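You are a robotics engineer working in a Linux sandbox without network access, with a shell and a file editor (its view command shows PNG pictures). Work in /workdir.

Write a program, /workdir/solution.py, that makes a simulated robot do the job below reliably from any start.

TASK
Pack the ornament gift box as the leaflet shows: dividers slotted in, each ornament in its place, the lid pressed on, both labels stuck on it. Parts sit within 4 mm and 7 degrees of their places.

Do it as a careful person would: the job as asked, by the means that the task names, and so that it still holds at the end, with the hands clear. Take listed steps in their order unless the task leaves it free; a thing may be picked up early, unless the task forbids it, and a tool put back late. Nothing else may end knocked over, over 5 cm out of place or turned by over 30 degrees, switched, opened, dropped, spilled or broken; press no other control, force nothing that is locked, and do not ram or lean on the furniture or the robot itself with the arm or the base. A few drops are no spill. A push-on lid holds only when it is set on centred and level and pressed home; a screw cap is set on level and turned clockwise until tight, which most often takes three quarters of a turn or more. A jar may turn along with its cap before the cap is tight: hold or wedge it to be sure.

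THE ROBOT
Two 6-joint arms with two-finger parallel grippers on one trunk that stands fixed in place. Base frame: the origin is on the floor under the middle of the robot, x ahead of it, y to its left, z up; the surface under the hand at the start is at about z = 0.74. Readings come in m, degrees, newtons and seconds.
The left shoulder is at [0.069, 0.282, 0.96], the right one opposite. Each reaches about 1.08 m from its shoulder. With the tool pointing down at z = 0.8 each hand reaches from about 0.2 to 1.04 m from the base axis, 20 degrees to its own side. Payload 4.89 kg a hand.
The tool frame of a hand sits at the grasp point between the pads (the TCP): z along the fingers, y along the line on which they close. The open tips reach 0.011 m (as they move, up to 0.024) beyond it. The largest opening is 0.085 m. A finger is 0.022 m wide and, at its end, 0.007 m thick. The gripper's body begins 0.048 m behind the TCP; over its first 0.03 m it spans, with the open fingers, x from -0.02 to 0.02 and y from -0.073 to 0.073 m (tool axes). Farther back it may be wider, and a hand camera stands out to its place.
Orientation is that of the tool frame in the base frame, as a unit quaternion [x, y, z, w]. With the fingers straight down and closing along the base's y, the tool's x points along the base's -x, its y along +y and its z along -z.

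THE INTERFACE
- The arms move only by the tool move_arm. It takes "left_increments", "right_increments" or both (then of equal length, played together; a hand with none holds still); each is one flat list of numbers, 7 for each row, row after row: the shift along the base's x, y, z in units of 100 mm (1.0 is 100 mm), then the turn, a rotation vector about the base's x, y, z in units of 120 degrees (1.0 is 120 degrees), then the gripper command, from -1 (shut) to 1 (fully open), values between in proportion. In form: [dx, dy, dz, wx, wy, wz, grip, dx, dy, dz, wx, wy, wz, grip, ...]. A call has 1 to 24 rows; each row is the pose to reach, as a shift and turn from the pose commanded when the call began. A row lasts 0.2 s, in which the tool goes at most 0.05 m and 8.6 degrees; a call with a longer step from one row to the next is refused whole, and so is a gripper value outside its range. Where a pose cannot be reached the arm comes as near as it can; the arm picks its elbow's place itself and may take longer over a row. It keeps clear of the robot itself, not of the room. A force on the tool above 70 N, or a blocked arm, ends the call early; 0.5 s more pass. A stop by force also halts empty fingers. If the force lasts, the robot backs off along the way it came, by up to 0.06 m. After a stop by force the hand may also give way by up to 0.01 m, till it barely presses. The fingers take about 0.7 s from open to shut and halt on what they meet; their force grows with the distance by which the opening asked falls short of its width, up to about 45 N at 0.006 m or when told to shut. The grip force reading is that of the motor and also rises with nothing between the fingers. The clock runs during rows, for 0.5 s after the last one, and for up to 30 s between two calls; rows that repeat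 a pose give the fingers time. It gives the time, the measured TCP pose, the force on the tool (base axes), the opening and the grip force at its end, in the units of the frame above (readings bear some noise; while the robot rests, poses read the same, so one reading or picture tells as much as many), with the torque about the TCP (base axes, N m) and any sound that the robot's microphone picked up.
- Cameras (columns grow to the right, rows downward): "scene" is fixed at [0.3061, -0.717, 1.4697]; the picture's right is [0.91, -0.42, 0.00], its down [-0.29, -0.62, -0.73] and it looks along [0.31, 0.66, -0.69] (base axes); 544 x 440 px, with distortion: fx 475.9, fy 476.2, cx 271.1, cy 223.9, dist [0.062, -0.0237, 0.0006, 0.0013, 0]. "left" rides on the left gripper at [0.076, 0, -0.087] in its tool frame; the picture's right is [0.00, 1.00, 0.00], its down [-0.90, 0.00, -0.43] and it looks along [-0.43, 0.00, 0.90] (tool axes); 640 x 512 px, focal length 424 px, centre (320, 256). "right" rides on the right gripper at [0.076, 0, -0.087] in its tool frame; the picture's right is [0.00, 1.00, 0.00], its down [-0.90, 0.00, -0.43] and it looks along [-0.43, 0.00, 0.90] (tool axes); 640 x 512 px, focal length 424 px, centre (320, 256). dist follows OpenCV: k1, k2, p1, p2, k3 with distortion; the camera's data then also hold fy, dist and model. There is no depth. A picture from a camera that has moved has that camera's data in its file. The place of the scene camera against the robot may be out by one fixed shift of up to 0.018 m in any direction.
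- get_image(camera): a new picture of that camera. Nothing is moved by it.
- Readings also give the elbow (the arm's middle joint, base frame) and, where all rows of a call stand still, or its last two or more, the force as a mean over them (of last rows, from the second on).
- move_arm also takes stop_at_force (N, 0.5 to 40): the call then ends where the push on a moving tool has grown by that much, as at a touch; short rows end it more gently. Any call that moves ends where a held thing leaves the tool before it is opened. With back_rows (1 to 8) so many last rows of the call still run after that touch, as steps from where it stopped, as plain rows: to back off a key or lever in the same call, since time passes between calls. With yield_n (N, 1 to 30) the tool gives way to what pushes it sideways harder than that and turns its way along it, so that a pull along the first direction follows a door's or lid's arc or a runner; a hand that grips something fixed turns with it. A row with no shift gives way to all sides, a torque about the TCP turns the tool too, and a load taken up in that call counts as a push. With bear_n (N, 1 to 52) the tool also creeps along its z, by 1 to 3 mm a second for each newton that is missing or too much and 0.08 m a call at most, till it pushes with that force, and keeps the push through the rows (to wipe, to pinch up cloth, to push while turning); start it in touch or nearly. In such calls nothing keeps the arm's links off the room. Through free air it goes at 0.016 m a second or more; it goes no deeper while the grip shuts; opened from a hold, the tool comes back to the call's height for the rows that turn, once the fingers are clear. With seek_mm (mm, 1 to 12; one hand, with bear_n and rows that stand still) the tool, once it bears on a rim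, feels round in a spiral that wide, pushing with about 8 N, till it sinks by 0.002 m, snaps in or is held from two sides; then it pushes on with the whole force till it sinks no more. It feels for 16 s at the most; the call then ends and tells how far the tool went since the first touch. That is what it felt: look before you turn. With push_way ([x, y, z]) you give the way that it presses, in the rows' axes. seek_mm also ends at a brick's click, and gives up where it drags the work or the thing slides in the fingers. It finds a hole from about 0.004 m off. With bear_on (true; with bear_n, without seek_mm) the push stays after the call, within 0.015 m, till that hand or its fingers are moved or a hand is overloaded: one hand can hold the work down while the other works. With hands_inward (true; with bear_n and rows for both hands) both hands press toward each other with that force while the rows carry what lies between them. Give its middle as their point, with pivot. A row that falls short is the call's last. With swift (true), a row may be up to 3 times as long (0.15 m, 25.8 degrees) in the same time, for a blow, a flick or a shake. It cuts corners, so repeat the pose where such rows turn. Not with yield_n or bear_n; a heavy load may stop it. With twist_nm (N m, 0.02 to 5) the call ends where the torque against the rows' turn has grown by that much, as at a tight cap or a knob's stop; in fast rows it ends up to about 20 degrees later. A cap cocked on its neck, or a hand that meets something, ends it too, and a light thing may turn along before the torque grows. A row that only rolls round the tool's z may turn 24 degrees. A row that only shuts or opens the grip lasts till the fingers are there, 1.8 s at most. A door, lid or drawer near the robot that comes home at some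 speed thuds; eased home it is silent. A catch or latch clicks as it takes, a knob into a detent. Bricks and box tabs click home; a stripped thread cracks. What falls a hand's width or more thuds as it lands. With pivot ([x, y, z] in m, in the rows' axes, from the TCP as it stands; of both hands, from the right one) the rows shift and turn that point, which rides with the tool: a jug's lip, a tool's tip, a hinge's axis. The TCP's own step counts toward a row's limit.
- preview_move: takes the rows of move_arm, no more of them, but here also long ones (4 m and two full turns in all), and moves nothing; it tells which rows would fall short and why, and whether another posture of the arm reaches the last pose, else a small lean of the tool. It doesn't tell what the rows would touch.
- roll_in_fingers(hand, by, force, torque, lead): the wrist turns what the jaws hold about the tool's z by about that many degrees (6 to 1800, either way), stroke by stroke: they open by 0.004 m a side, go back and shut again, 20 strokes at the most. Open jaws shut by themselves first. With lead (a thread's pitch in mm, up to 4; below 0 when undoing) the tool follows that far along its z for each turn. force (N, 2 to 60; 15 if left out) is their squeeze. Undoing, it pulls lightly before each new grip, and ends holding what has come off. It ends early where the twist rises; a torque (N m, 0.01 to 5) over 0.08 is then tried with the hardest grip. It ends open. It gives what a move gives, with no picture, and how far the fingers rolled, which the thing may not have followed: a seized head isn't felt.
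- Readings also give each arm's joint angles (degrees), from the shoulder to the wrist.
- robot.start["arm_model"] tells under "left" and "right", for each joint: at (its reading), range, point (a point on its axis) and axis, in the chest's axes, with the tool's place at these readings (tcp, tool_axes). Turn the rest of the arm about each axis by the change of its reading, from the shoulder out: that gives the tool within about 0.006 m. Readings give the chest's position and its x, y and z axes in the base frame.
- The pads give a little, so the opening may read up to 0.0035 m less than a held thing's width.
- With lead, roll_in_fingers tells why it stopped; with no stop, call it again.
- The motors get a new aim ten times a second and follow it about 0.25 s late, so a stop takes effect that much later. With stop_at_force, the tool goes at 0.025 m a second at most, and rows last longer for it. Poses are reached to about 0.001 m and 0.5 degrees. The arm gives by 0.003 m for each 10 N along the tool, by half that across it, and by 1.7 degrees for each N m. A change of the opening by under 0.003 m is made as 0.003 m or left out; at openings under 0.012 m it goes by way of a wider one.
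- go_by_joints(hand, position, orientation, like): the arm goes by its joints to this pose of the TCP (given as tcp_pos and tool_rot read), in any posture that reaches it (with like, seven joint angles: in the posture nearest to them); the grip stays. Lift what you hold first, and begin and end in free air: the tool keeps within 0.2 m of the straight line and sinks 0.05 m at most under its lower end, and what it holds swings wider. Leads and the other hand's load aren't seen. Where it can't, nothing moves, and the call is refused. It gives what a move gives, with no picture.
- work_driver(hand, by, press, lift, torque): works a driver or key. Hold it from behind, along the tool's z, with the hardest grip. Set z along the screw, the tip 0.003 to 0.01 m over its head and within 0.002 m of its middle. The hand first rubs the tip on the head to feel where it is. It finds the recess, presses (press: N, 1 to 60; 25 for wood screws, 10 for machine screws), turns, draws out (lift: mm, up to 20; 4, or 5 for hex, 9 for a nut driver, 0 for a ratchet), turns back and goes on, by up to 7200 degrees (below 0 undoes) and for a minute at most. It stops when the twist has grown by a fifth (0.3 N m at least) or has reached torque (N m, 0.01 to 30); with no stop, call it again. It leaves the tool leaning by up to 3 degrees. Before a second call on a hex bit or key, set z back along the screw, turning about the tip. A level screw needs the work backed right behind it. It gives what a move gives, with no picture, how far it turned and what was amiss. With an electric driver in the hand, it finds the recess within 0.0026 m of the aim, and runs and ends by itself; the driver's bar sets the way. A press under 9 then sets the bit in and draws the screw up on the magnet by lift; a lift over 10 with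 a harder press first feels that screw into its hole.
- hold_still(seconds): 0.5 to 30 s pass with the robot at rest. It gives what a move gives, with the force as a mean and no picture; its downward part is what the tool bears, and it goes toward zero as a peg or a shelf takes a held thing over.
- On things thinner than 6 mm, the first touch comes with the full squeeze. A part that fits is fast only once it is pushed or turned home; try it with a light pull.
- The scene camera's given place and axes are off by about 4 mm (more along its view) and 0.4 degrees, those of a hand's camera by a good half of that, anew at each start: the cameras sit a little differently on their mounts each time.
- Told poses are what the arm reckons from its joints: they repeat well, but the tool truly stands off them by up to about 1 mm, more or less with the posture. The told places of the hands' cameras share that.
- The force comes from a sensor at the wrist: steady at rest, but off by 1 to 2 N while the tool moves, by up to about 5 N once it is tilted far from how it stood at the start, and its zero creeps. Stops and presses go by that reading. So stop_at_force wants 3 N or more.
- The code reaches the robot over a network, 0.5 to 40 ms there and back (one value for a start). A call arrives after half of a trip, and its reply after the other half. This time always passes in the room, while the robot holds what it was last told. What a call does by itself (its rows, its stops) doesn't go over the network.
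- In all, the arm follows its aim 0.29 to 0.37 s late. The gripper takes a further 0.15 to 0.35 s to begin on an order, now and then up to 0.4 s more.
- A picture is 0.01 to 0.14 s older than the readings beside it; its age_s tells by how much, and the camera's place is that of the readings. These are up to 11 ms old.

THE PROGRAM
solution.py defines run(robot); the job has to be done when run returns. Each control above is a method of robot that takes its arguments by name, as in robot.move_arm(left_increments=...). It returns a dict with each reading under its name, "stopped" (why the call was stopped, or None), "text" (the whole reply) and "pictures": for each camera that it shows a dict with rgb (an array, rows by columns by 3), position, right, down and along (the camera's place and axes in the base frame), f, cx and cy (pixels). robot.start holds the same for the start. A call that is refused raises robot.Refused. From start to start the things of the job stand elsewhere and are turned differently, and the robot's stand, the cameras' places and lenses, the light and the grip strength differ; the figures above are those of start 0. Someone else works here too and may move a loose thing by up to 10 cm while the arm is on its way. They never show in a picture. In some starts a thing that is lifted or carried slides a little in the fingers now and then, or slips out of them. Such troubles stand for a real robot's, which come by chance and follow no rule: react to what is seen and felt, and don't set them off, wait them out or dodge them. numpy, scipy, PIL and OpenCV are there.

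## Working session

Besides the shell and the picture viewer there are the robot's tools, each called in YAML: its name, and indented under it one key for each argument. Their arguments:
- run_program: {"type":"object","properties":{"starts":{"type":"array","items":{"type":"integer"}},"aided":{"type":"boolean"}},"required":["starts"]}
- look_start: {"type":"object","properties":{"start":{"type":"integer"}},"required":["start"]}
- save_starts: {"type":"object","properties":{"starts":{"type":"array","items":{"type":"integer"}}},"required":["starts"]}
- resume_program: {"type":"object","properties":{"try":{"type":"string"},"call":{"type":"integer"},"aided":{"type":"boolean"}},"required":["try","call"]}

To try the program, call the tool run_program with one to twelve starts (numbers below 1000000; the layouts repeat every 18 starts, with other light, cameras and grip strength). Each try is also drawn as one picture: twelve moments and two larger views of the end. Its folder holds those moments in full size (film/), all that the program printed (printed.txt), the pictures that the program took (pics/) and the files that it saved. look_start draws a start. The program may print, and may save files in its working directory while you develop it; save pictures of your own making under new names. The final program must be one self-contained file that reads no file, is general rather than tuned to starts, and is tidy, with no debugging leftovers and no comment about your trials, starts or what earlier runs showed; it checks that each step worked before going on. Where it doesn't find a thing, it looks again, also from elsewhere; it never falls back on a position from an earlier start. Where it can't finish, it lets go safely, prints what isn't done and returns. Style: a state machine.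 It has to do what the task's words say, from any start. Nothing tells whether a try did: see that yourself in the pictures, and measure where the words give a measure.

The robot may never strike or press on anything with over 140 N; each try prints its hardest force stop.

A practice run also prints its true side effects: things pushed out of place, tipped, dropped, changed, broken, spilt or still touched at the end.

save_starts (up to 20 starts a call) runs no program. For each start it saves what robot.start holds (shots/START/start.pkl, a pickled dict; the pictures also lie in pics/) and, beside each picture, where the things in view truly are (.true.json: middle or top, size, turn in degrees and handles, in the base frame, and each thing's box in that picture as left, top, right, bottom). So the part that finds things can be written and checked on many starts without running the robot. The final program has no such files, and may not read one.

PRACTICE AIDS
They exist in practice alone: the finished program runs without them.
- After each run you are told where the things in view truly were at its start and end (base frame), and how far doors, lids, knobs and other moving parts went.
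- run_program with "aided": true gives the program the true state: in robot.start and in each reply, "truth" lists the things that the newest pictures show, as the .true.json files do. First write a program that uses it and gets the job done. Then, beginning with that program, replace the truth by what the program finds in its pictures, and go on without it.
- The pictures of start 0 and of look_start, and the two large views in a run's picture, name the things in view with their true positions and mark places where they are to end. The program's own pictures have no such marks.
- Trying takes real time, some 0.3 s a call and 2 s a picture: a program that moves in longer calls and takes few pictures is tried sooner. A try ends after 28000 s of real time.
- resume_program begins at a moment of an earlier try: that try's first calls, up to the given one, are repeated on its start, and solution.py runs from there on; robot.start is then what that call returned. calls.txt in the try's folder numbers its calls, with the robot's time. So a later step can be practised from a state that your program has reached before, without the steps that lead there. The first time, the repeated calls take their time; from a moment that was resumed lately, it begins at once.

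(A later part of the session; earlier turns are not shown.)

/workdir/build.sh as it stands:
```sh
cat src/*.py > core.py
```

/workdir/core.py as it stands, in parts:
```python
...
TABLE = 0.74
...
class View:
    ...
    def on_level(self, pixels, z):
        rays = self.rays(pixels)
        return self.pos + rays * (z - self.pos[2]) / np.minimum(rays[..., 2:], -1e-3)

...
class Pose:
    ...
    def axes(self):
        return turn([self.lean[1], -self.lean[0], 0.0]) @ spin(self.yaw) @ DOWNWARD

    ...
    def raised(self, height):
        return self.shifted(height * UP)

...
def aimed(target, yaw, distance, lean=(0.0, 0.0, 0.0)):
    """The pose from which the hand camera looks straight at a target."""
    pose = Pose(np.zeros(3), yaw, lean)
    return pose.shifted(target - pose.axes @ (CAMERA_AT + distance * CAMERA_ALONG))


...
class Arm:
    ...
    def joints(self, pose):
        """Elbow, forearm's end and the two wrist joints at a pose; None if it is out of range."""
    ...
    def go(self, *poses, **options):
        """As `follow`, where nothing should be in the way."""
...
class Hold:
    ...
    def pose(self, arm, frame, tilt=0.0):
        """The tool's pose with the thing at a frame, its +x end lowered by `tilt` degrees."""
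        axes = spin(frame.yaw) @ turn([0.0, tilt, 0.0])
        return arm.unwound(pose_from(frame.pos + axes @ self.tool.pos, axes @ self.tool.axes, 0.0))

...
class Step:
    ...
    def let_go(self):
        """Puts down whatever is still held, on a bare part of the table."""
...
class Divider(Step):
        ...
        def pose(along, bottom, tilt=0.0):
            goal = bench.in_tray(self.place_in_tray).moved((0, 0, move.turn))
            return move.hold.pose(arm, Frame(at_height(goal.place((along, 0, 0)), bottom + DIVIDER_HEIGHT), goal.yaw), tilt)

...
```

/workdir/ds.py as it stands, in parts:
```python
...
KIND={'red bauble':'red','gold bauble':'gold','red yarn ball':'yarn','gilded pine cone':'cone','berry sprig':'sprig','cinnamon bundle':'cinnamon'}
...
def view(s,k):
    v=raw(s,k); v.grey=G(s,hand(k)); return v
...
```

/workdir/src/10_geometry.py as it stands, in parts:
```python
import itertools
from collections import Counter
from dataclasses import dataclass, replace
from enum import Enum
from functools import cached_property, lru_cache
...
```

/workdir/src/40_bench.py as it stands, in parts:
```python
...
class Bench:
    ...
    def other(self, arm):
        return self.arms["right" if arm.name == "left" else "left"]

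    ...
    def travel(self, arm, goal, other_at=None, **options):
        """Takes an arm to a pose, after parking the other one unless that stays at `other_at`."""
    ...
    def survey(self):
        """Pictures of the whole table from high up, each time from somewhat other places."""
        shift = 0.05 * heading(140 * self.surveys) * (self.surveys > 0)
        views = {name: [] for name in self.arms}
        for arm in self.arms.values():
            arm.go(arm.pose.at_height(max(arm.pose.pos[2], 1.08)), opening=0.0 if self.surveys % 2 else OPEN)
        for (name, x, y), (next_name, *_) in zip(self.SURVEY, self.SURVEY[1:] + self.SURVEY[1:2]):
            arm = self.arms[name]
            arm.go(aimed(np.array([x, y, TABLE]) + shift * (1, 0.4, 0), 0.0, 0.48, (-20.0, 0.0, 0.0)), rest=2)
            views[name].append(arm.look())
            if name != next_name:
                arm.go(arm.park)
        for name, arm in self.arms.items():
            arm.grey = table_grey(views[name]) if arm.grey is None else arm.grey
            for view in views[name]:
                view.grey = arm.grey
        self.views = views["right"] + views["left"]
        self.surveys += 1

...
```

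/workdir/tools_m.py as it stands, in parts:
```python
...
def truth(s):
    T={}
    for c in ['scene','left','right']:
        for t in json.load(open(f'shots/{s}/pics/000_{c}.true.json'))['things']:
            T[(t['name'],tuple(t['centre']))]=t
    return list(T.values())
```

```bash
cd /workdir && cat src/55_ornament.py
```

```text
@dataclass
class Way:
    """How one kind of ornament is handled, in millimetres. The cells leave no room for the fingers
    round its place, so it is set down beside it and pushed, or let go from a little higher."""
    width: float            # between the pads
    squeeze: float          # the opening asked for
    release: float
    depth: float            # of the finger tips beyond its middle
    along: tuple            # places along it where it can be gripped
    down_y: float           # where it is set down
    drop: float = 0.0
    push: tuple = ()        # the y at which the pushing face starts and ends


WAYS = {
    "cone": Way(29.6, 26.6, 32, 5, (-4,), 32, push=(49.5, 39.3)),
    "yarn": Way(31, 26, 37, 4, (0,), 33.5, push=(52, 40.8)),
    "gold": Way(35, 32, 37, 2, (0,), 60.7, drop=25.5),
    "red": Way(35, 32, 37, 2, (0,), 60.7, drop=25.5),
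    "cinnamon": Way(28, 24, 31, 5, (0, 15, -15, 28, -28), 49.5, push=(32, 47.5)),
    "sprig": Way(24, 22, 28, -6, (0, -12, 12), 22.8, drop=10.5),
}
CAP_TILT = 50.0


class Ornament(Step):
    """Puts one ornament of a kind in its place: x, y (mm) and yaw in the tray."""
    vital = False

    def __init__(self, bench, name, kind, x, y, yaw):
        super().__init__(bench, name)
        self.kind, self.shape, self.way = kind, SHAPES[kind], WAYS[kind]
        self.place_in_tray = (x * MM, y * MM, self.shape.rest, yaw)
        self.thing = self.cap = self.view = None

    # ---- finding it

    def measure(self, views, frame, stiffness):
        """Its frame near a rough one, whichever way it points; None if nothing fits there."""
        turns = {"cone": np.arange(0, 360, 45), "sprig": (0, 180)}.get(self.kind, (0,)) if stiffness[3] < 1 else (0,)
        share, frame = max((fit_ornament(views, self.kind, frame.moved((0, 0, t)), stiffness) for t in turns),
                           key=lambda fit: fit[0])
        if self.kind == "sprig":
            berries, by_berries = match_berries(views, frame)
            if berries > 0.45:
                across = by_berries.local(frame.pos)[1]
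                frame = Frame(by_berries.place((0, across * (abs(across) > 0.003), 0)), by_berries.yaw)
        return frame if share > 0.5 else None

    def find(self):
        bench = self.bench
        likely = [t for t in bench.things if t.kind == self.kind
                  or (SHAPES[t.kind].colour == self.shape.colour and t.blur > 0.3)]
        if not likely:
            return State.SEARCH
        wanted = min(likely, key=lambda t: (t.kind != self.kind) + length(t.frame.pos - bench.tray.pos))
        self.view = bench.look_at(wanted.frame.pos)
        bench.things.remove(wanted)
        bench.note(self.view)
        near = [t for t in bench.things if t.kind == self.kind and length(t.frame.pos - wanted.frame.pos) < 0.04]
        if not near:
            return State.FIND
        self.thing = min(near, key=lambda t: t.blur + length(t.frame.pos - wanted.frame.pos))
        start = self.view.on_level(self.view.project(self.thing.frame.pos), TABLE + 0.002 + self.shape.rest)
        frame = self.measure([self.view], Frame(start, self.thing.frame.yaw), (0.02, 0.02, 1.0, 0.02))
        if frame is None:
            bench.things.remove(self.thing)
            return State.FIND
        self.thing.frame = frame
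        self.cap = self.look_for_cap() if self.kind in BAUBLES else None
        return State.PICK

    def look_for_cap(self):
        centre, arm = self.thing.frame.pos, self.bench.arm
        cap = find_cap([self.view], self.kind, centre)
        for yaw in arm.outward(centre) + np.array([0, 80, 155, -155, -80]):
            pose = next(self.bench.viewpoints(arm, centre, 0.17, 63, yaw + span(15, 15)), None) if cap is None else None
            if pose and self.can_go(arm, pose):
                self.bench.travel(arm, pose, rest=2)
                view = arm.look()
                cap = find_cap([view], self.kind, (self.measure([self.view, view], self.thing.frame, (0.1, 0.1, 0.1, 9)) or self.thing.frame).pos)
        return cap

    # ---- choosing a grip

    def holding(self, twist, lean=(0.0, 0.0, 0.0), along=0.0, depth=None):
        depth = self.way.depth if depth is None else depth
        return Hold(Pose(np.array([along * MM, 0.0, 0.0]), twist, lean).backed(tip_reach(self.way.width * MM) - depth * MM))

    def upright_grips(self, arm, frame, cap):
        """Picks after which the hand can put it straight down in the tray, each with its hold."""
        if cap is not None:
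            first = np.cross(cap, (1.0, 0.01, 0.0) if cap[2] > 0.99 else UP)
            for angle, twist in itertools.product(range(0, 360, 15), (0, 180)):
                across = turn(cap * angle) @ first / length(first)
                hold = self.holding(twist)
                axes = np.column_stack([np.cross(across, cap), across, cap]) @ turn([0.0, -CAP_TILT, 0.0])
                pick = pose_from(frame.pos + axes @ hold.tool.pos, axes @ hold.tool.axes, 0.0)
                if length(pick.lean) < 58 and abs(across[2]) < 0.3:
                    yield arm.unwound(pick), hold
        else:
            for along, twist in itertools.product(self.way.along, (0, 180)):
                hold = self.holding(twist, along=along)
                for yaw in range(0, 360, 15) if self.kind in BALLS else (0,):
                    yield hold.pose(arm, frame.moved((0, 0, yaw))), hold

    def openings(self):
        return 2 * self.shape.half[1] + np.array([0.016, 0.008])

    def set_down(self, turned=0.0):
        x, y, z, yaw = self.place_in_tray
        return self.bench.in_tray((x, np.sign(y) * self.way.down_y * MM, z + self.way.drop * MM, yaw + turned))

    def plan_direct(self, frame, cap):
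        bench = self.bench
        clutter = bench.clutter(self.thing, max(TABLE, frame.pos[2] - self.shape.rest))
        for arm in bench.nearer_first(frame.pos):
            room, moves, ends = bench.room(arm), [], {}
            blocks = np.vstack([room, clutter])
            for (pick, hold), turned in itertools.product(self.upright_grips(arm, frame, cap),
                                                          (0, 180) if self.kind == "cinnamon" else (0,)):
                put = hold.pose(arm, self.set_down(turned))
                key = tuple(np.r_[put.pos, put.yaw].round(4))
                if key not in ends:
                    around = [put.shifted(y * heading(put.yaw + 90)) for y in (-0.035, 0.035)]
                    ends[key] = bench.is_free(arm, around + [put.at_height(CRUISE)], 0.03, room)
                for opening in self.openings() if ends[key] else ():
                    gap = self.grasp_gap(arm, pick, opening, self.way.width * MM, blocks)
                    if gap >= 0:
                        turns = abs(pick.yaw - arm.outward(pick.pos)) + abs(put.yaw - arm.outward(put.pos))
                        cost = 0.00002 * turns + 0.3 * abs(hold.tool.pos[0]) - opening - min(gap, 0.006)
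                        moves.append((cost, len(moves), Move(arm, pick, opening, hold, turn=turned), put))
                        break
            for _, _, move, put in sorted(moves)[:6]:
                if self.can_go(arm, move.pick.backed(0.05), put.at_height(CRUISE)):
                    return move
        return None

    def any_grips(self):
        """All holds in which it can be moved, the plainest first."""
        leans = [size * heading(way) for size in (12, 22, 32, 40, 48) for way in range(0, 360, 30)]
        twists = range(0, 360, 30) if self.kind in BALLS else (0, 180)
        for skew, depth in ((0, 4), (0, 0), (25, 3), (-25, 3), (0, -3), (45, 2), (-45, 2)):
            for lean, along, twist in itertools.product([np.zeros(3)] + leans, self.way.along, twists):
                if not (skew and self.kind in BALLS):
                    yield self.holding(twist + skew, lean, along, depth), self.holding(twist, lean @ spin(skew), along, depth), skew

    def plan_aside(self):
        """A move to a free place on the table, from where it can be taken straight to the tray."""
        bench, frame = self.bench, self.thing.frame
        clutter = bench.clutter(self.thing, max(TABLE, frame.pos[2] - self.shape.rest))
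        spots = bench.free_spots()
        spots = spots[:3] + spots[3::max(1, len(spots) // 8)]
        arms = [(arm, np.vstack([bench.room(arm), clutter])) for arm in bench.nearer_first(frame.pos)]
        for (taking, hold, skew), (arm, blocks) in itertools.product(self.any_grips(), arms):
            pick = taking.pose(arm, frame)
            if arm.joints(pick) is None:
                continue
            wider = 0.03 * np.tan(np.radians(abs(skew))) * 1.2
            opening = next((o for o in self.openings() + wider if self.grasp_gap(arm, pick, o, self.way.width * MM, blocks) >= 0), None)
            if opening is None or not self.can_go(arm, pick.backed(0.05)):
                continue
            holds = [self.holding(0, (pitch, 0.0, 0.0)) for pitch in (0, 18, -45)] if self.kind in BALLS else [hold]
            for held, spot, yaw in itertools.product(holds, spots, span(135, 45)):
                aside = Frame(spot + self.shape.rest * UP, arm.outward(spot) + yaw - held.tool.yaw)
                put = held.pose(arm, aside)
                cap = None if self.cap is None else put.axes @ pick.axes.T @ self.cap
                if cap is not None and cap[2] < 0.35:
                    continue
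                if (self.grasp_gap(arm, put, self.way.release * MM + 0.004, self.way.width * MM,
                                   np.vstack([bench.room(arm), bench.clutter(self.thing)])) >= 0
                        and self.can_go(arm, pick.backed(0.05), put.backed(0.05)) and self.plan_direct(aside, cap)):
                    return Move(arm, pick, opening, held, aside)
        return None

    # ---- moving it

    def pick(self):
        planned = self.thing.frame
        self.move = move = self.plan_direct(planned, self.cap) or self.plan_aside()
        if move is None:
            raise Trouble("no arm can take it")
        view = self.hover()
        frame = self.measure([self.view, view], planned, (0.02, 0.02, 0.3, 1.0))
        again = frame and self.measure([view], frame, (0.02, 0.02, 100, 1.0))
        if again is None or length(again.pos - frame.pos) > 0.003 or length(flat(frame.pos - planned.pos)) > 0.005:
            self.bench.note(view)
            return State.FIND
        frame = Frame(frame.pos, planned.yaw) if self.kind in BALLS else frame
        move.pick = Hold.of(planned, move.pick).pose(move.arm, frame)
        reach = self.shape.half[0] - self.shape.half[1]
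        self.take(self.way.squeeze * MM, (0.018, 0.04), np.linspace((-reach, 0, 0), (reach, 0, 0), 5), 0.02)
        self.bench.things.remove(self.thing)
        return State.SET_ASIDE if move.aside else State.PLACE

    def set_aside(self):
        bench, move, arm = self.bench, self.move, self.move.arm
        put = move.hold.pose(arm, move.aside)
        bench.travel(arm, put.raised(0.035))
        if not arm.holds:
            raise Trouble("it has slipped out of the fingers")
        arm.touch(put, 4)
        arm.grip(self.way.release * MM + 0.004)
        arm.go(put.backed(0.05), step=0.012, rest=0)
        bench.things.append(Thing(self.kind, move.aside))
        return State.FIND

    def place(self):
        move, arm = self.move, self.move.arm
        if move.aside:
            return State.SET_ASIDE
        view = self.show_tray(move.hold.pose(arm, self.set_down(move.turn)).at_height(CRUISE - 0.02))
        expected = move.hold.frame(arm.actual)
        frame = self.measure([view], expected, (0.1, 0.1, 100, 3.0))
        if frame is not None:
            slide = expected.local(frame.pos)[0]
            move.hold = Hold.of(Frame(expected.place((slide, 0, 0)), expected.yaw), arm.actual)
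        put = move.hold.pose(arm, self.set_down(move.turn))
        arm.go(put.at_height(RIM + 0.045), rest=0)
        if arm.touch(put, 4) and arm.pose.pos[2] > put.pos[2] + 0.005:
            raise Trouble("it met something on the way down")
        arm.grip(self.way.release * MM)
        arm.go(put.at_height(RIM + 0.04), step=0.008, rest=0)
        if self.way.push:
            self.push(arm, *self.way.push)
        return State.CHECK

    def push(self, arm, start, end):
        """Pushes it across its cell with the back of the shut fingers."""
        x, y, _, yaw = self.place_in_tray

        def pose(face):
            at = self.bench.in_tray((x + self.way.along[0] * MM * np.cos(np.radians(yaw)),
                                     np.sign(y) * (face - 13 * np.sign(end - start)) * MM, 0.003, 0))
            return tips_at(at.pos, arm.pose.yaw + wrap(at.yaw - arm.pose.yaw, 180))

        arm.go(pose(start).at_height(RIM + 0.04), opening=0.0, rest=4)
        if arm.touch(pose(start), 5) and arm.pose.pos[2] > pose(start).pos[2] + 0.004:
            raise Trouble("the fingers met something beside it")
        arm.go(pose(end), step=0.001)
        back = pose(end - np.sign(end - start))
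        arm.go(back, back.at_height(RIM + 0.04), step=0.012, rest=0)

    def check(self):
        bench = self.bench
        view = bench.look_at(bench.in_tray(self.place_in_tray).pos, 0.21, bench.arm if self.move else None)
        if not bench.track_tray(view):
            bench.refind_tray(bench.arm)
            return State.CHECK
        goal = bench.in_tray(self.place_in_tray)
        bench.note(view)
        near = [t for t in bench.things if SHAPES[t.kind].colour == self.shape.colour
                and (np.abs(goal.local(t.frame.pos))[:2] < 0.02).all()]
        frame = self.measure([view], goal, (0.02, 0.02, 100, 1.0))
        if frame is None or length(frame.pos - goal.pos) > 0.02:
            return State.FIND
        for thing in near:
            bench.things.remove(thing)
        self.error = np.r_[goal.local(frame.pos)[:2] / MM, 0 if self.kind in BALLS else wrap(frame.yaw - goal.yaw)]
        bench.packed.append((self.kind, self.place_in_tray))
        return State.DONE
```

```bash
cd /workdir && cat src/60_lid.py src/70_run.py harness.py solution.py
```

```text
LID_ON = RIM + 0.0025       # height of its top when it is home


class Lid(Step):
    """Takes the lid by its bow and presses it onto the tray."""

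    def __init__(self, bench):
        super().__init__(bench, "the lid")
        self.snapped = False

    def measure(self):
        """Looks closely at each red thing that may be the bow until the lid shows under one."""
        bench = self.bench
        places = [bench.lid.pos] if bench.lid else []
        bench.lid = None
        for _ in range(8):
            likely = [t for t in bench.things if t.kind == "bow" or (SHAPES[t.kind].colour == "red" and t.blur > 0.35)]
            if not places and not likely:
                return False
            wanted = None if places else min(likely, key=lambda t: t.frame.pos[1] - (t.kind == "bow"))
            view = bench.look_at(places.pop() if places else wanted.frame.pos, 0.3, slant=10)
            bench.things = [t for t in bench.things if t is not wanted]
            bench.note(view)
            for bow in [t for t in bench.things if t.kind == "bow" and t.blur < 0.4]:
                start = Frame(view.on_level(view.project(bow.frame.pos), LID_TOP + 0.008), 0.0)
                share, frame = fit_lid(view, fit_ornament([view], "bow", start, (0.02, 0.02, 100, 9))[1].pos, LID_TOP)
                if share > 0.35:
                    bench.lid = frame
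                    bench.things = [t for t in bench.things if length(flat(t.frame.pos - frame.pos)) > 0.05]
                    return True
                bow.blur = 0.41 + length(flat(view.pos - bow.frame.pos))
        return False

    def find(self):
        return State.PICK if self.measure() else State.SEARCH

    def goal(self, turned, height=0.0):
        return Frame(at_height(self.bench.tray.pos, LID_ON + height), self.bench.tray.yaw + turned)

    def plan(self):
        bench = self.bench
        clutter = bench.clutter(but=bench.lid)
        for lean in [np.zeros(3)] + [size * heading(way) for size in (10, 20, 30) for way in (0, 180, 90, 270)]:
            for arm in bench.nearer_first(bench.lid.pos):
                room, moves = bench.room(arm), []
                for twist, turned in itertools.product((90, 270, 0, 180), (0, 180)):
                    hold = Hold(tips_at((0, 0, 0.0025 + 0.0003 * length(lean)), twist, lean, 0.036))
                    pick, put = hold.pose(arm, bench.lid), hold.pose(arm, self.goal(turned))
                    if (self.grasp_gap(arm, pick, 0.06, 0.036, np.vstack([room, clutter])) >= 0
                            and bench.is_free(arm, [put, put.raised(0.07)], 0.036, room)):
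                        cost = abs(pick.yaw - put.yaw) + 0.5 * abs(put.yaw - arm.outward(put.pos)) + 200 * (twist % 180 == 0)
                        moves.append((cost, len(moves), Move(arm, pick, 0.06, hold, turn=turned), put))
                for _, _, move, put in sorted(moves):
                    if self.can_go(arm, move.pick.backed(0.05), put.raised(0.07)):
                        return move
        raise Trouble("no arm can take it")

    def pick(self):
        bench = self.bench
        self.move = move = self.plan()
        view = self.hover()
        share, frame = fit_outline([view], LID, home_in([view], LID, bench.lid, 0.003, 1.5)[1])
        if share < 0.25:
            return State.FIND
        move.pick = move.hold.pose(move.arm, frame)
        self.take(0.031, (0.032, 0.046), corners(span(0.1, 0.05), span(0.07, 0.035), (-0.015,)), 0.022)
        bench.lid = None
        return State.PLACE

    def place(self):
        move, arm = self.move, self.move.arm

        def pose(height):
            return move.hold.pose(arm, self.goal(move.turn, height))

        for height, reach in ((0.07, 0.008), (0.036, 0.002)):
            if height > 0.05:
                view = self.show_tray(pose(height))
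            else:
                arm.go(pose(height), step=0.015, rest=2)
                view = arm.look()
                self.bench.track_tray(view)
            share, frame = fit_outline([view], LID, home_in([view], LID, move.hold.frame(arm.actual), reach, 500 * reach)[1])
            if share > 0.25:
                move.hold = Hold.of(frame, arm.actual)
        arm.go(pose(0.036), step=0.003)
        if arm.touch(pose(0.004), 4) and arm.pose.pos[2] > pose(0.007).pos[2]:
            raise Trouble("it caught on the tray's rim")
        weight = arm.force[2]
        for depth in np.arange(-0.002, 0.03, 0.0015):
            arm.follow(pose(-depth), step=0.002)
            self.snapped = "snap" in str(arm.reading.get("heard"))
            if self.snapped or arm.force[2] - weight > 52:
                break
        arm.follow(replace(arm.pose, pos=at_height(arm.pose.pos, max(arm.actual.pos[2], pose(0.0).pos[2]))), step=0.003)
        arm.grip(0.06)
        arm.go(arm.pose.backed(0.05), step=0.015, rest=0)
        return State.CHECK

    def check(self):
        bench = self.bench
        view = bench.look_at(bench.tray.pos, 0.3, slant=10)
        if not bench.track_tray(view):
            bench.refind_tray(bench.arm)
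            return State.CHECK
        if not view.lookup(solid(view, SHAPES["bow"], bench.tray.pos), view.project(bench.tray.pos + 0.01 * UP + corners(span(0.012, 0.004), span(0.012, 0.004), (0,)))).mean() > 0.8:
            bench.note(view)
            return State.FIND
        if not self.snapped:
            raise Trouble("it did not snap home")
        bench.lid = self.goal(0.0)
        return State.DONE


class Label(Step):
    """Peels a label off the dispenser and sticks it on the lid, while the other hand holds the box."""
    vital = False
    PLACES = ((-0.0683, -0.0522), (0.068, -0.0523))
    STRIP = 0.0167          # a label bends at each third of its length

    def __init__(self, bench, name, index):
        super().__init__(bench, name)
        self.index, self.y = index, (0.032, -0.032)[index]

    def is_on_dispenser(self, view):
        spots = self.bench.dispenser.place(corners(span(0.008, 0.002) - 0.012, self.y + span(0.008, 0.002), (0.0,)))
        return view.lookup(view.colours["lime"], view.project(spots)).mean() < 0.5

    def find(self):
        bench = self.bench
        view = bench.look_at(bench.dispenser.pos, 0.24, slant=10)
        score, frame = find_dispenser([view])
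        if score < 0.35:
            return State.SEARCH
        bench.dispenser = fit_outline([view], DISPENSER, frame)[1]
        bench.dispenser.yaw += 180 * (abs(wrap(frame.yaw - self.facing)) > 90)
        if not self.is_on_dispenser(view):
            raise Trouble("it is not on the dispenser")
        return State.PICK

    @cached_property
    def facing(self):
        return self.bench.dispenser.yaw

    def search(self):
        super().search()
        score, frame = find_dispenser(self.bench.views)
        if score > 0.15:
            self.bench.dispenser = frame
        return State.FIND

    def goal(self, index, turned):
        lid = Frame(at_height(self.bench.tray.pos, LID_ON), self.bench.tray.yaw + turned)
        return Frame(lid.place((*self.PLACES[index], 0.0)), lid.yaw)

    def over_lid(self, arm, goal, side, height, lean=0.0):
        return arm.unwound(tips_at(goal.place((-self.STRIP / 2, 0, height)), goal.yaw + side, lean * heading(goal.yaw)))

    def laying(self, arm, index, turned, side):
        goal = self.goal(index, turned)
        return [self.over_lid(arm, goal, side, *step) for step in ((0.06, 25), (0.015, 25), (0.0, 0))]

    def holding(self, arm, poses):
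        """The pose in which the other hand holds the lid down, as far as can be from this one."""
        bench, other = self.bench, self.bench.other(arm)
        blocks = np.vstack([bench.room(other, pose) for pose in poses] + [block(bench.lid, (0, 0, 0), (0, 0, 0), 0.026)])
        choices = []
        for x, y, way, yaw in itertools.product((-0.09, 0.0, 0.09), (-0.062, 0.062), range(0, 360, 45), (-90, 90, 180)):
            pose = other.unwound(tips_at(at_height(bench.tray.place((x, y, 0)), LID_ON), way + yaw, 32 * heading(way)))
            gap = min(clearance(blocks, other.spheres(p, 0.0)) for p in (pose, pose.raised(0.04)))
            choices.append((-gap, len(choices), pose))
        return next((pose for gap, _, pose in sorted(choices) if gap < -0.012), None)

    def plan(self):
        bench, dispenser = self.bench, self.bench.dispenser
        turns = (0, 180) if bench.label_turn is None else (bench.label_turn,)
        for lean, arm, turned, side in itertools.product((45, 38, 30), bench.nearer_first(dispenser.pos - (0, 0.2, 0)), turns, (90, -90)):
            pick = arm.unwound(tips_at(dispenser.place((-0.0328, self.y, 0.0005)), dispenser.yaw + side, lean * heading(dispenser.yaw)))
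            room, poses = bench.room(arm), self.laying(arm, self.index, turned, side)
            both = all(any(bench.is_free(arm, self.laying(arm, index, turned, s), 0.046, room) for s in (90, -90)) for index in (0, 1))
            if (both and bench.is_free(arm, [pick, pick.backed(0.03), pick.raised(0.05)] + poses, 0.046, room)
                    and self.holding(arm, poses) and self.can_go(arm, pick.backed(0.03), poses[0])
                    and arm.reaches(*bench.route(arm, pick.backed(0.03), room), pick)):
                return Move(arm, pick, 0.0365 * np.cos(np.radians(lean)), Hold(Pose(np.zeros(3), side)), turn=turned)
        raise Trouble("no arm can take it")

    def pick(self):
        bench = self.bench
        self.move = move = self.plan()
        arm, bench.label_turn = move.arm, move.turn
        bench.travel(arm, move.pick.backed(0.03), opening=move.opening, rest=2)
        view = arm.look()
        share, frame = fit_outline([view], DISPENSER, bench.dispenser)
        if share < 0.3 or length(frame.pos - bench.dispenser.pos) > 0.002:
            return State.FIND
        if arm.touch(move.pick, 5):
            raise Trouble("the fingers met something on the way to it")
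        arm.grip(0.0)
        arm.go(move.pick.raised(0.05), step=0.005)
        if self.is_on_dispenser(arm.look()):
            raise Trouble("it did not come off the dispenser")
        return State.PLACE

    def place(self):
        bench, move, arm = self.bench, self.move, self.move.arm
        other, side = bench.other(arm), move.hold.tool.yaw
        poses = self.laying(arm, self.index, move.turn, side)
        bench.travel(arm, poses[0], rest=2)
        if not bench.track_tray(arm.look()):
            bench.refind_tray(arm)
            return State.PLACE
        holding = self.holding(arm, self.laying(arm, self.index, move.turn, side))
        bench.travel(other, holding.raised(0.02), arm.pose, opening=0.0, rest=3)
        if not other.touch(holding.raised(-0.01), 5):
            raise Trouble("the other hand did not meet the lid")
        other.follow(other.pose.raised(-0.005), step=0.002)
        bench.arm = arm
        bench.track_tray(arm.look())
        goal = self.goal(self.index, move.turn)
        arm.go(self.over_lid(arm, goal, side, 0.04, 25), rest=0)
        arm.go(self.over_lid(arm, goal, side, 0.015, 25), self.over_lid(arm, goal, side, 0.004), step=0.003)
        arm.touch(self.over_lid(arm, goal, side, -0.008), 8, step=0.002)
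        arm.follow(self.over_lid(arm, goal, side, 0.002), step=0.003)
        for opening in (0.008, 0.014, 0.02, 0.028, 0.036, 0.046):
            arm.grip(opening)
        arm.go(arm.pose.raised(0.02), step=0.003)
        for opening in (0.027, 0.0):
            pressing = arm.unwound(tips_at(goal.pos, goal.yaw + side, opening=opening))
            arm.go(pressing.raised(0.012), opening=opening, rest=4)
            arm.touch(pressing.raised(-0.008), 10, step=0.002)
            arm.go(pressing.raised(0.012), step=0.003, rest=0)
        arm.go(arm.pose.at_height(CRUISE))
        other.go(holding.raised(0.03), step=0.004)
        return State.CHECK

    def check(self):
        goal = self.goal(self.index, self.bench.label_turn or 0)
        self.view = self.bench.look_at(goal.pos, 0.2, self.bench.arm)
        return State.DONE


# ------------------------------------------------------------------ the state machine

def agenda(bench):
    """The steps in the leaflet's order."""
    ornaments = [("pine cone", "cone", 83.7, 24.8, 0), ("yarn ball", "yarn", 84, -24.8, 0),
                 ("gold bauble", "gold", 84, -61.3, 0), ("red bauble", "red", 84, 61.3, 0),
                 ("cinnamon bundle", "cinnamon", 0, 60.4, 0), ("berry sprig", "sprig", 0, 21.7, 0)]
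    return [Survey(bench),
            Divider(bench, "the long divider", RACK[0], 0.0),
            Divider(bench, "the first short divider", RACK[1], 0.0573),
            Divider(bench, "the second short divider", RACK[2], -0.0573),
            *(Ornament(bench, f"the {which} {name}", kind, sign * x, sign * y, yaw + 90 - 90 * sign)
              for name, kind, x, y, yaw in ornaments for which, sign in (("first", 1), ("second", -1))),
            Lid(bench),
            Label(bench, "the price label", 0),
            Label(bench, "the caution label", 1)]


def carry_out(step):
    """Runs a step from state to state. Returns why it could not be done, or None."""
    state, visits, reason = State.FIND, Counter(), "it was not found"
    while state is not State.DONE:
        visits[state] += 1
        if visits[state] > (3 if state is State.SEARCH else 12):
            return reason
        try:
            state = getattr(step, state.value)()
        except Trouble as trouble:
            reason, state = str(trouble), State.RECOVER
            print(f"{step.name}: {reason}")
    return None


def run(robot):
    bench = Bench(robot)
    steps, undone = agenda(bench), []
    while steps:
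        step = steps.pop(0)
        reason = carry_out(step)
        if reason:
            undone.append(f"{step.name} ({reason})")
            step.let_go()
            if step.vital:
                undone += [later.name for later in steps]
                break
    for arm in (bench.arm, bench.other(bench.arm)):
        bench.travel(arm, arm.park, bench.other(arm).pose)
    print("Not done: " + "; ".join(undone) if undone else "The box is packed.")
# development wrapper: logs states, compares with truth when aided
import sys; sys.path.insert(0,'/workdir')
import core, pickle, time, traceback, os, json
from core import *
np.set_printoptions(precision=1,suppress=True,linewidth=200)
KIND={'red bauble':'red','gold bauble':'gold','red yarn ball':'yarn','gilded pine cone':'cone','berry sprig':'sprig','cinnamon bundle':'cinnamon'}
class Spy:
    def __init__(s,robot): s._r=robot; s.n=0; s.pics=0; s.truth=None; s.t=0
    def __getattr__(s,k):
        v=getattr(s._r,k)
        if k in('move_arm','get_image','preview_move','hold_still'):
            def f(**kw):
                r=v(**kw); s.n+=1
                if k=='get_image': s.truth=r.get('truth'); s.pics+=1
                if k=='move_arm':
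                    s.t=r['time']
                    h='left' if 'left_increments' in kw else 'right'
                    if r['stopped'] and 'as much as was asked' not in r['stopped']: print('      !',s.n,r['stopped'][:90],'w %.1f'%(r[h+'_gripper_width']*1000))
                    if r.get('heard'): print('      heard',s.n,r['heard'])
                return r
            return f
        return v
def tframe(x):
    k=KIND.get(x['name']); c=np.array(x['centre'],float)
    return Frame(c,x['yaw']-(90 if k in('cone','sprig') else 0))
def ttray(spy,b):
    t=[x for x in spy.truth or [] if 'kraft tray' in x['name']]
    return t and Frame(at_height(t[0]['centre'],RIM),b.tray.yaw+wrap(t[0]['yaw']-b.tray.yaw,180))
def run(robot,first=0,restore=None,hook=None):
    spy=Spy(robot); S={}
    look=Arm.look
    def look2(a):
        v=look(a); v.call=spy.n; S['v']=v
        pickle.dump(dict(rgb=v.rgb.astype(np.uint8),f=v.f,cx=v.centre[0],cy=v.centre[1],position=v.told_pos,right=v.told_axes[:,0],down=v.told_axes[:,1],along=v.told_axes[:,2],opening=a.opening,mount=a.mount,grey=a.grey,truth=spy.truth,pose=(a.actual.pos,a.actual.yaw,a.actual.lean),tray=S['b'].tray and (S['b'].tray.pos,S['b'].tray.yaw),tag=S.get('tag')),open('v%04d.pkl'%spy.n,'wb'))
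        return v
    Arm.look=look2
    ag=core.agenda
    def agenda2(b):
        S['b']=b; steps=ag(b)
        if restore:
            d=pickle.load(open(restore,'rb')); spy.n=d.pop('n')
            for n,(m,g,ask,p) in d.pop('arms').items(): a=b.arms[n]; a.mount,a.grey,a.asked=m,g,ask; a.pose=pose_from(*a._measured(),p)
            b.arm=b.arms[d.pop('arm')]; b.racked=[r for r in RACK if r in d['racked']]; d.pop('racked'); b.__dict__.update(d)
        for i,st in enumerate(steps):
            st.i=i
            for name in [s.value for s in State if hasattr(st,s.value)]:
                def wrapd(st=st,name=name,f=getattr(st,name)):
                    S['tag']=(st.name,name); n0=spy.n; t0=time.process_time()
                    if name=='find' and not hasattr(st,'begun'):
                        st.begun=1; print('#%d %s  @%d t=%.0f'%(st.i,st.name,spy.n,spy.t))
                        d={k:v for k,v in b.__dict__.items() if k not in('arms','arm')}; d['n']=spy.n; d['arm']=b.arm.name; d['arms']={n:(a.mount,a.grey,a.asked,a.pose.yaw) for n,a in b.arms.items()}
                        if st.i: pickle.dump({**d,'views':[slim(v) for v in b.views]},open('state%02d.pkl'%st.i,'wb'))
                    try: r=f()
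                    finally: pass
                    o=''
                    m=st.move
                    if name=='pick' and m: o+=' %s lean %.0f yaw %.0f open %.0f w %.1f %s'%(m.arm.name,length(m.pick.lean),m.pick.yaw,m.opening*1000,m.arm.opening*1000,'ASIDE' if m.aside else '')
                    if name=='check' and hasattr(st,'error'): o+=' err %s'%st.error
                    if st.i==0 and name=='check': o+=' %s %s lid %s'%(b.arms['left'].mount,b.arms['right'].mount,b.lid)
                    T=b.tray and ttray(spy,b)
                    if T and name in('check','place'):
                        o+=' trayerr %s'%np.r_[T.local(b.tray.pos)[:2]*1000,b.tray.yaw-T.yaw]
                        if isinstance(st,Ornament) and name=='check':
                            g=b.in_tray(st.place_in_tray); G=Frame(T.place((*st.place_in_tray[:2],0)),T.yaw+st.place_in_tray[3])
                            xs=[x for x in spy.truth if KIND.get(x['name'])==st.kind and length(flat(G.local(x['centre'])))<.03]
                            for x in xs: o+=' TRUE %s tilt %s'%(np.r_[G.local(x['centre'])[:2]*1000,wrap(tframe(x).yaw-G.yaw)],x['tilt'])
                    if hook: o+=hook(st,name,r,spy,S) or ''
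                    print('   %s>%s @%d cpu %.0f%s'%(name,r.value,spy.n,time.process_time()-t0,o))
                    return r
                setattr(st,name,wrapd)
        return steps[first:]
    core.agenda=agenda2
    try: core.run(spy)
    except Exception: traceback.print_exc(file=sys.stdout)
    finally: core.agenda=ag; Arm.look=look
    print('calls',spy.n,'pics',spy.pics,'t',spy.t)
def slim(v):
    import copy; w=copy.copy(v); w.__dict__.pop('colours',None); w.rgb=v.rgb.astype(np.uint8); return w
import sys; sys.path.insert(0,'/workdir')
import harness
def run(robot): harness.run(robot)
```

```bash
cd /workdir; cat ds.py tools_m.py viz.py
```

```text
import pickle,glob,functools
from core import *
from geo import lp,gam
from tools_m import truth
np.set_printoptions(precision=3,suppress=True,linewidth=200)
M=pickle.load(open('/workdir/mounts.pkl','rb'))
KIND={'red bauble':'red','gold bauble':'gold','red yarn ball':'yarn','gilded pine cone':'cone','berry sprig':'sprig','cinnamon bundle':'cinnamon'}
def hand(k): return 'left' if k[0] in 'LO' or k.startswith('left') else 'right'
def raw(s,k):
    d=pickle.load(open(f'/workdir/runs/007_start{s}/pic_{k}.pkl','rb'))
    v=View(d['P'],0.085,M[s,hand(k)]); v.truth=d['truth']; return v
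@functools.lru_cache(None)
def G(s,h): return table_grey([raw(s,k) for k in (('L1','L2') if h=='left' else ('R1','R2','R3'))])
@functools.lru_cache(40)
def view(s,k):
    v=raw(s,k); v.grey=G(s,hand(k)); return v
def keys(s,pre=''): return sorted(f.split('pic_')[1][:-4] for f in glob.glob(f'/workdir/runs/007_start{s}/pic_{pre}*.pkl'))
def things(s):
    out=[]
    for i,x in enumerate(truth(s)):
        if x['name'] in KIND: out.append((i,KIND[x['name']],x))
    return out
import pickle, numpy as np, cv2, json
def load(s): return pickle.load(open(f'shots/{s}/start.pkl','rb'))
def truth(s):
    T={}
    for c in ['scene','left','right']:
        for t in json.load(open(f'shots/{s}/pics/000_{c}.true.json'))['things']:
            T[(t['name'],tuple(t['centre']))]=t
    return list(T.values())
from core import *
from geo import lp,gam
def overlay(v,O,f,measure=None,sc=1.5):
    measure=measure or measure_edges
    m=measure(v,O,f); e=misfit(v,O,f,m)
    im=np.clip(cv2.resize(gam(v.rgb[:,:,::-1],0.7)*(0.6+0.4*v.clear[...,None]),None,fx=sc,fy=sc,interpolation=cv2.INTER_CUBIC),0,255).astype(np.uint8)
    px,_,_,seen=O.in_view(v,f.pos,f.yaw)
    for p in px[seen]: cv2.circle(im,tuple(((p+.5)*sc-.5).round().astype(int)),1,(255,0,0),-1)
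    for p,x in zip(m[1],e): cv2.circle(im,tuple(((p+.5)*sc-.5).round().astype(int)),1,(0,255,0) if abs(x)<.8 else (0,0,255),-1)
    return im
def sheet(ims,n,f='tmp/a.png'):
    ims=list(ims)
    while len(ims)%n: ims.append(ims[0]*0)
    cv2.imwrite(f,np.vstack([np.hstack(ims[i:i+n]) for i in range(0,len(ims),n)]))
```

View /workdir/start0/pics/000_scene.png

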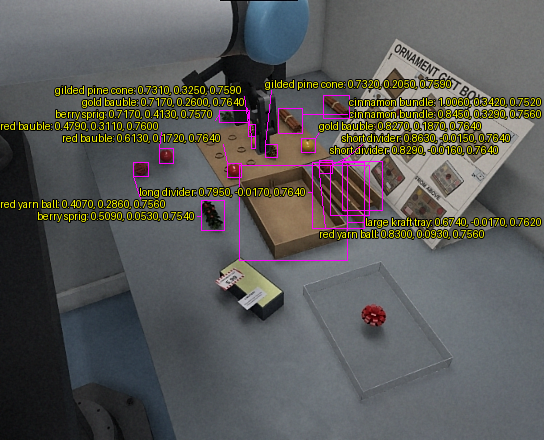

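```bash
cd /workdir && cat > tmp/t.py <<'E'
import sys; sys.path.insert(0,'/workdir')
from ds import *
for k in ('L1','L2','R1','R2','R3'):
    v=view(0,k); print(k,v.pos,v.axes[:,2],v.on_level(v.centre,TABLE))
for s in range(18):
    T=truth(s); print(s,' | '.join('%s %.2f %.2f'%(t['name'].split()[-1][:5],t['centre'][0],t['centre'][1]) for t in T if t['name'] not in KIND))
E
python3 tmp/t.py; ls runs | tail -3; ls runs/039_start3
```

```text
L1 [0.453 0.283 1.215] [ 0.1   -0.002 -0.995] [0.501 0.282 0.74 ]
L2 [0.655 0.303 1.171] [ 0.428 -0.    -0.904] [0.859 0.303 0.74 ]
R1 [ 0.527 -0.319  1.239] [ 0.18  -0.004 -0.984] [ 0.618 -0.321  0.74 ]
R2 [ 0.433 -0.03   1.225] [ 0.092  0.003 -0.996] [ 0.478 -0.029  0.74 ]
R3 [ 0.637 -0.03   1.178] [ 0.347 -0.002 -0.938] [ 0.798 -0.03   0.74 ]
0 tray 0.67 -0.02 | divid 0.80 -0.02 | divid 0.83 -0.02 | divid 0.86 -0.01
1 tray 0.72 -0.04 | divid 0.84 -0.05 | divid 0.87 -0.06 | divid 0.91 -0.07
2 tray 0.46 0.02 | divid 0.67 -0.02 | divid 0.70 -0.01 | divid 0.74 0.00
3 tray 0.44 -0.06 | divid 0.66 -0.07 | divid 0.69 -0.07 | divid 0.73 -0.07
4 tray 0.58 -0.02 | divid 0.89 -0.06 | divid 0.93 -0.06 | divid 0.96 -0.06
5 tray 0.64 -0.04 | divid 0.89 -0.01 | divid 0.93 -0.01 | divid 0.96 -0.01
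6 tray 0.63 -0.04 | divid 0.84 -0.02 | divid 0.87 -0.02 | divid 0.91 -0.02
7 tray 0.67 0.03 | divid 0.79 0.01 | divid 0.83 0.01 | divid 0.86 0.01
8 tray 0.66 -0.01 | divid 0.83 -0.06 | divid 0.86 -0.05 | divid 0.90 -0.04
9 tray 0.58 -0.05 | divid 0.77 -0.12 | divid 0.81 -0.13 | divid 0.84 -0.14
10 tray 0.53 -0.00 | divid 0.81 0.05 | divid 0.85 0.03 | divid 0.88 0.02
11 tray 0.43 -0.06 | divid 0.67 -0.07 | divid 0.70 -0.06 | divid 0.73 -0.05
12 tray 0.55 -0.07 | divid 0.75 -0.08 | divid 0.78 -0.06 | divid 0.81 -0.04
13 tray 0.62 0.01 | divid 0.78 0.03 | divid 0.81 0.02 | divid 0.85 0.01
14 tray 0.61 -0.06 | divid 0.85 -0.03 | divid 0.88 -0.03 | divid 0.92 -0.03
15 tray 0.44 -0.08 | divid 0.66 -0.12 | divid 0.69 -0.13 | divid 0.72 -0.14
16 tray 0.39 0.05 | divid 0.70 0.09 | divid 0.73 0.09 | divid 0.77 0.10
17 tray 0.58 -0.00 | divid 0.85 -0.03 | divid 0.88 -0.03 | divid 0.92 -0.03
037_start1
038_start1
039_start3
calls.txt
film
film.png
pics
printed.txt
solution.py
v0004.pkl
v0007.pkl
v0012.pkl
v0015.pkl
v0020.pkl
v0023.pkl
v0028.pkl
v0031.pkl
v0036.pkl
v0039.pkl
v0044.pkl
v0047.pkl
v0052.pkl
v0055.pkl
v0060.pkl
v0063.pkl
v0068.pkl
v0071.pkl
v0076.pkl
v0079.pkl
v0084.pkl
v0087.pkl
v0092.pkl
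v0095.pkl
```

```bash
cd /workdir && python3 - <<'E'
import re
p='src/40_bench.py'; s=open(p).read()
s=s.replace('''            arm.go(aimed(np.array([x, y, TABLE]) + shift * (1, 0.4, 0), 0.0, 0.48, (-20.0, 0.0, 0.0)), rest=2)
''','''            poses = [aimed((x, y, TABLE) + shift * (1, 0.4, 0), 0.0, 0.48, (lean, 0.0, 0.0)) for lean in range(-20, 20, 4)]
            arm.go(next(pose for pose in poses if arm.joints(pose.raised(0.01))), rest=2)
''')
open(p,'w').write(s)
p='src/70_run.py'; s=open(p).read()
s=s.replace('''            step.let_go()
            if step.vital:
                undone += [later.name for later in steps]
                break
    for arm in (bench.arm, bench.other(bench.arm)):
        bench.travel(arm, arm.park, bench.other(arm).pose)
''','''            with suppress(Trouble):
                step.let_go()
            if step.vital:
                undone += [later.name for later in steps]
                break
    for arm in (bench.arm, bench.other(bench.arm)):
        with suppress(Trouble):
            if arm.pose.pos[2] < arm.park.pos[2] - 0.05:
                bench.travel(arm, arm.park, bench.other(arm).pose)
''')
open(p,'w').write(s)
p='src/10_geometry.py'; s=open(p).read()
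s=s.replace("from collections import Counter\n","from collections import Counter\nfrom contextlib import suppress\n")
open(p,'w').write(s)
E
sh build.sh
```

```text
(no output)
```

run_program:
  starts: [3]
  aided: true

```text
start 3: the program ran to its end; ended at 331 s after 170 calls; force stops 0; side effects: none; picture: runs/040_start3/film.png
truly, at the start (base frame, m): large kraft tray middle [0.437, -0.062, 0.762], turned 95.0 degrees; long divider middle [0.659, -0.07, 0.764], turned -90.0 degrees; short divider middle [0.693, -0.07, 0.764], turned -90.0 degrees; short divider middle [0.727, -0.07, 0.764], turned -90.0 degrees; red bauble middle [0.377, 0.151, 0.76], turned 170.0 degrees; red bauble middle [0.598, 0.032, 0.76], turned -106.0 degrees; gold bauble middle [0.73, 0.046, 0.76], turned -179.0 degrees; gold bauble middle [0.74, 0.16, 0.764], turned 3.0 degrees; red yarn ball middle [0.427, 0.336, 0.756], turned -38.0 degrees; red yarn ball middle [0.718, 0.253, 0.76], turned -147.0 degrees; gilded pine cone middle [0.623, 0.32, 0.759], turned 180.0 degrees; gilded pine cone middle [0.623, 0.2, 0.759], turned 0.0 degrees; berry sprig middle [0.654, 0.407, 0.757], turned -150.0 degrees; cinnamon bundle middle [0.79, 0.402, 0.754], turned 58.0 degrees; berry sprig middle [0.524, 0.389, 0.758], turned -22.0 degrees; cinnamon bundle middle [0.876, 0.25, 0.752], turned -34.0 degrees
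truly, at the end (base frame, m): large kraft tray middle [0.437, -0.062, 0.762], turned 95.0 degrees; long divider middle [0.437, -0.063, 0.762], turned -85.0 degrees; short divider middle [0.431, -0.006, 0.762], turned -175.0 degrees; short divider middle [0.611, -0.087, 0.749], turned -111.0 degrees; red bauble middle [0.377, 0.151, 0.76], turned 170.0 degrees; red bauble middle [0.598, 0.032, 0.76], turned -106.0 degrees; gold bauble middle [0.73, 0.046, 0.76], turned -179.0 degrees; gold bauble middle [0.74, 0.16, 0.764], turned 3.0 degrees; red yarn ball middle [0.427, 0.336, 0.756], turned -38.0 degrees; red yarn ball middle [0.718, 0.253, 0.76], turned -147.0 degrees; gilded pine cone middle [0.623, 0.32, 0.759], turned 180.0 degrees; gilded pine cone middle [0.623, 0.2, 0.759], turned 0.0 degrees; berry sprig middle [0.654, 0.407, 0.757], turned -150.0 degrees; cinnamon bundle middle [0.79, 0.402, 0.754], turned 58.0 degrees; berry sprig middle [0.524, 0.389, 0.758], turned -22.0 degrees; cinnamon bundle middle [0.876, 0.25, 0.752], turned -34.0 degrees
#0 looking over the table  @0 t=0
   find>check @17 cpu 21
   check>done @38 cpu 16 [-1.6 -1.9 -0.3 -0.2 -0.1 -0. ] [ 0.2 -0.6 -2.2  0.2  0.1 -0. ] lid Frame(pos=array([ 0.7, -0.3,  0.8]), yaw=np.float64(86.95355652589868)) trayerr [-1.1 -0.2 -0.2]
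#1 the long divider  @38 t=95
   find>pick @40 cpu 0
   pick>place @47 cpu 0 right lean 0 yaw 91 open 18 w 2.8 
   place>check @57 cpu 0 trayerr [ 0.9 -0.3 -0.2]
   check>done @65 cpu 0 trayerr [-1.3  0.2 -0.1]
#2 the first short divider  @65 t=138
   find>pick @67 cpu 0
   pick>place @74 cpu 0 right lean 0 yaw 91 open 18 w 2.8 
   place>check @84 cpu 0 trayerr [-1.3  0.5 -0.1]
   check>done @92 cpu 0 trayerr [-0.7  0.2  0.2]
#3 the second short divider  @92 t=181
   find>pick @94 cpu 0
   pick>place @101 cpu 0 right lean 0 yaw 91 open 18 w 2.8 
      ! 102 stopped in row 8 (right hand): the held thing left the tool; the commanded pose is now the w 0.0
the second short divider: the right arm stopped in row 8 (right hand): the held thing left the tool
   recover>check @102 cpu 0
   check>find @110 cpu 0 trayerr [-0.6  0.5  0.2]
   find>search @112 cpu 0
   search>find @129 cpu 6
   find>search @131 cpu 0
   search>find @148 cpu 6
   find>search @150 cpu 0
   search>find @167 cpu 6
   find>search @169 cpu 0
Not done: the second short divider (the right arm stopped in row 8 (right hand): the held thing left the tool); the first pine cone; the second pine cone; the first yarn ball; the second yarn ball; the first gold bauble; the second gold bauble; the first red bauble; the second red bauble; the first cinnamon bundle; the second cinnamon bundle; the first berry sprig; the second berry sprig; the lid; the price label; the caution label
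calls 170 pics 48 t 330.9
```

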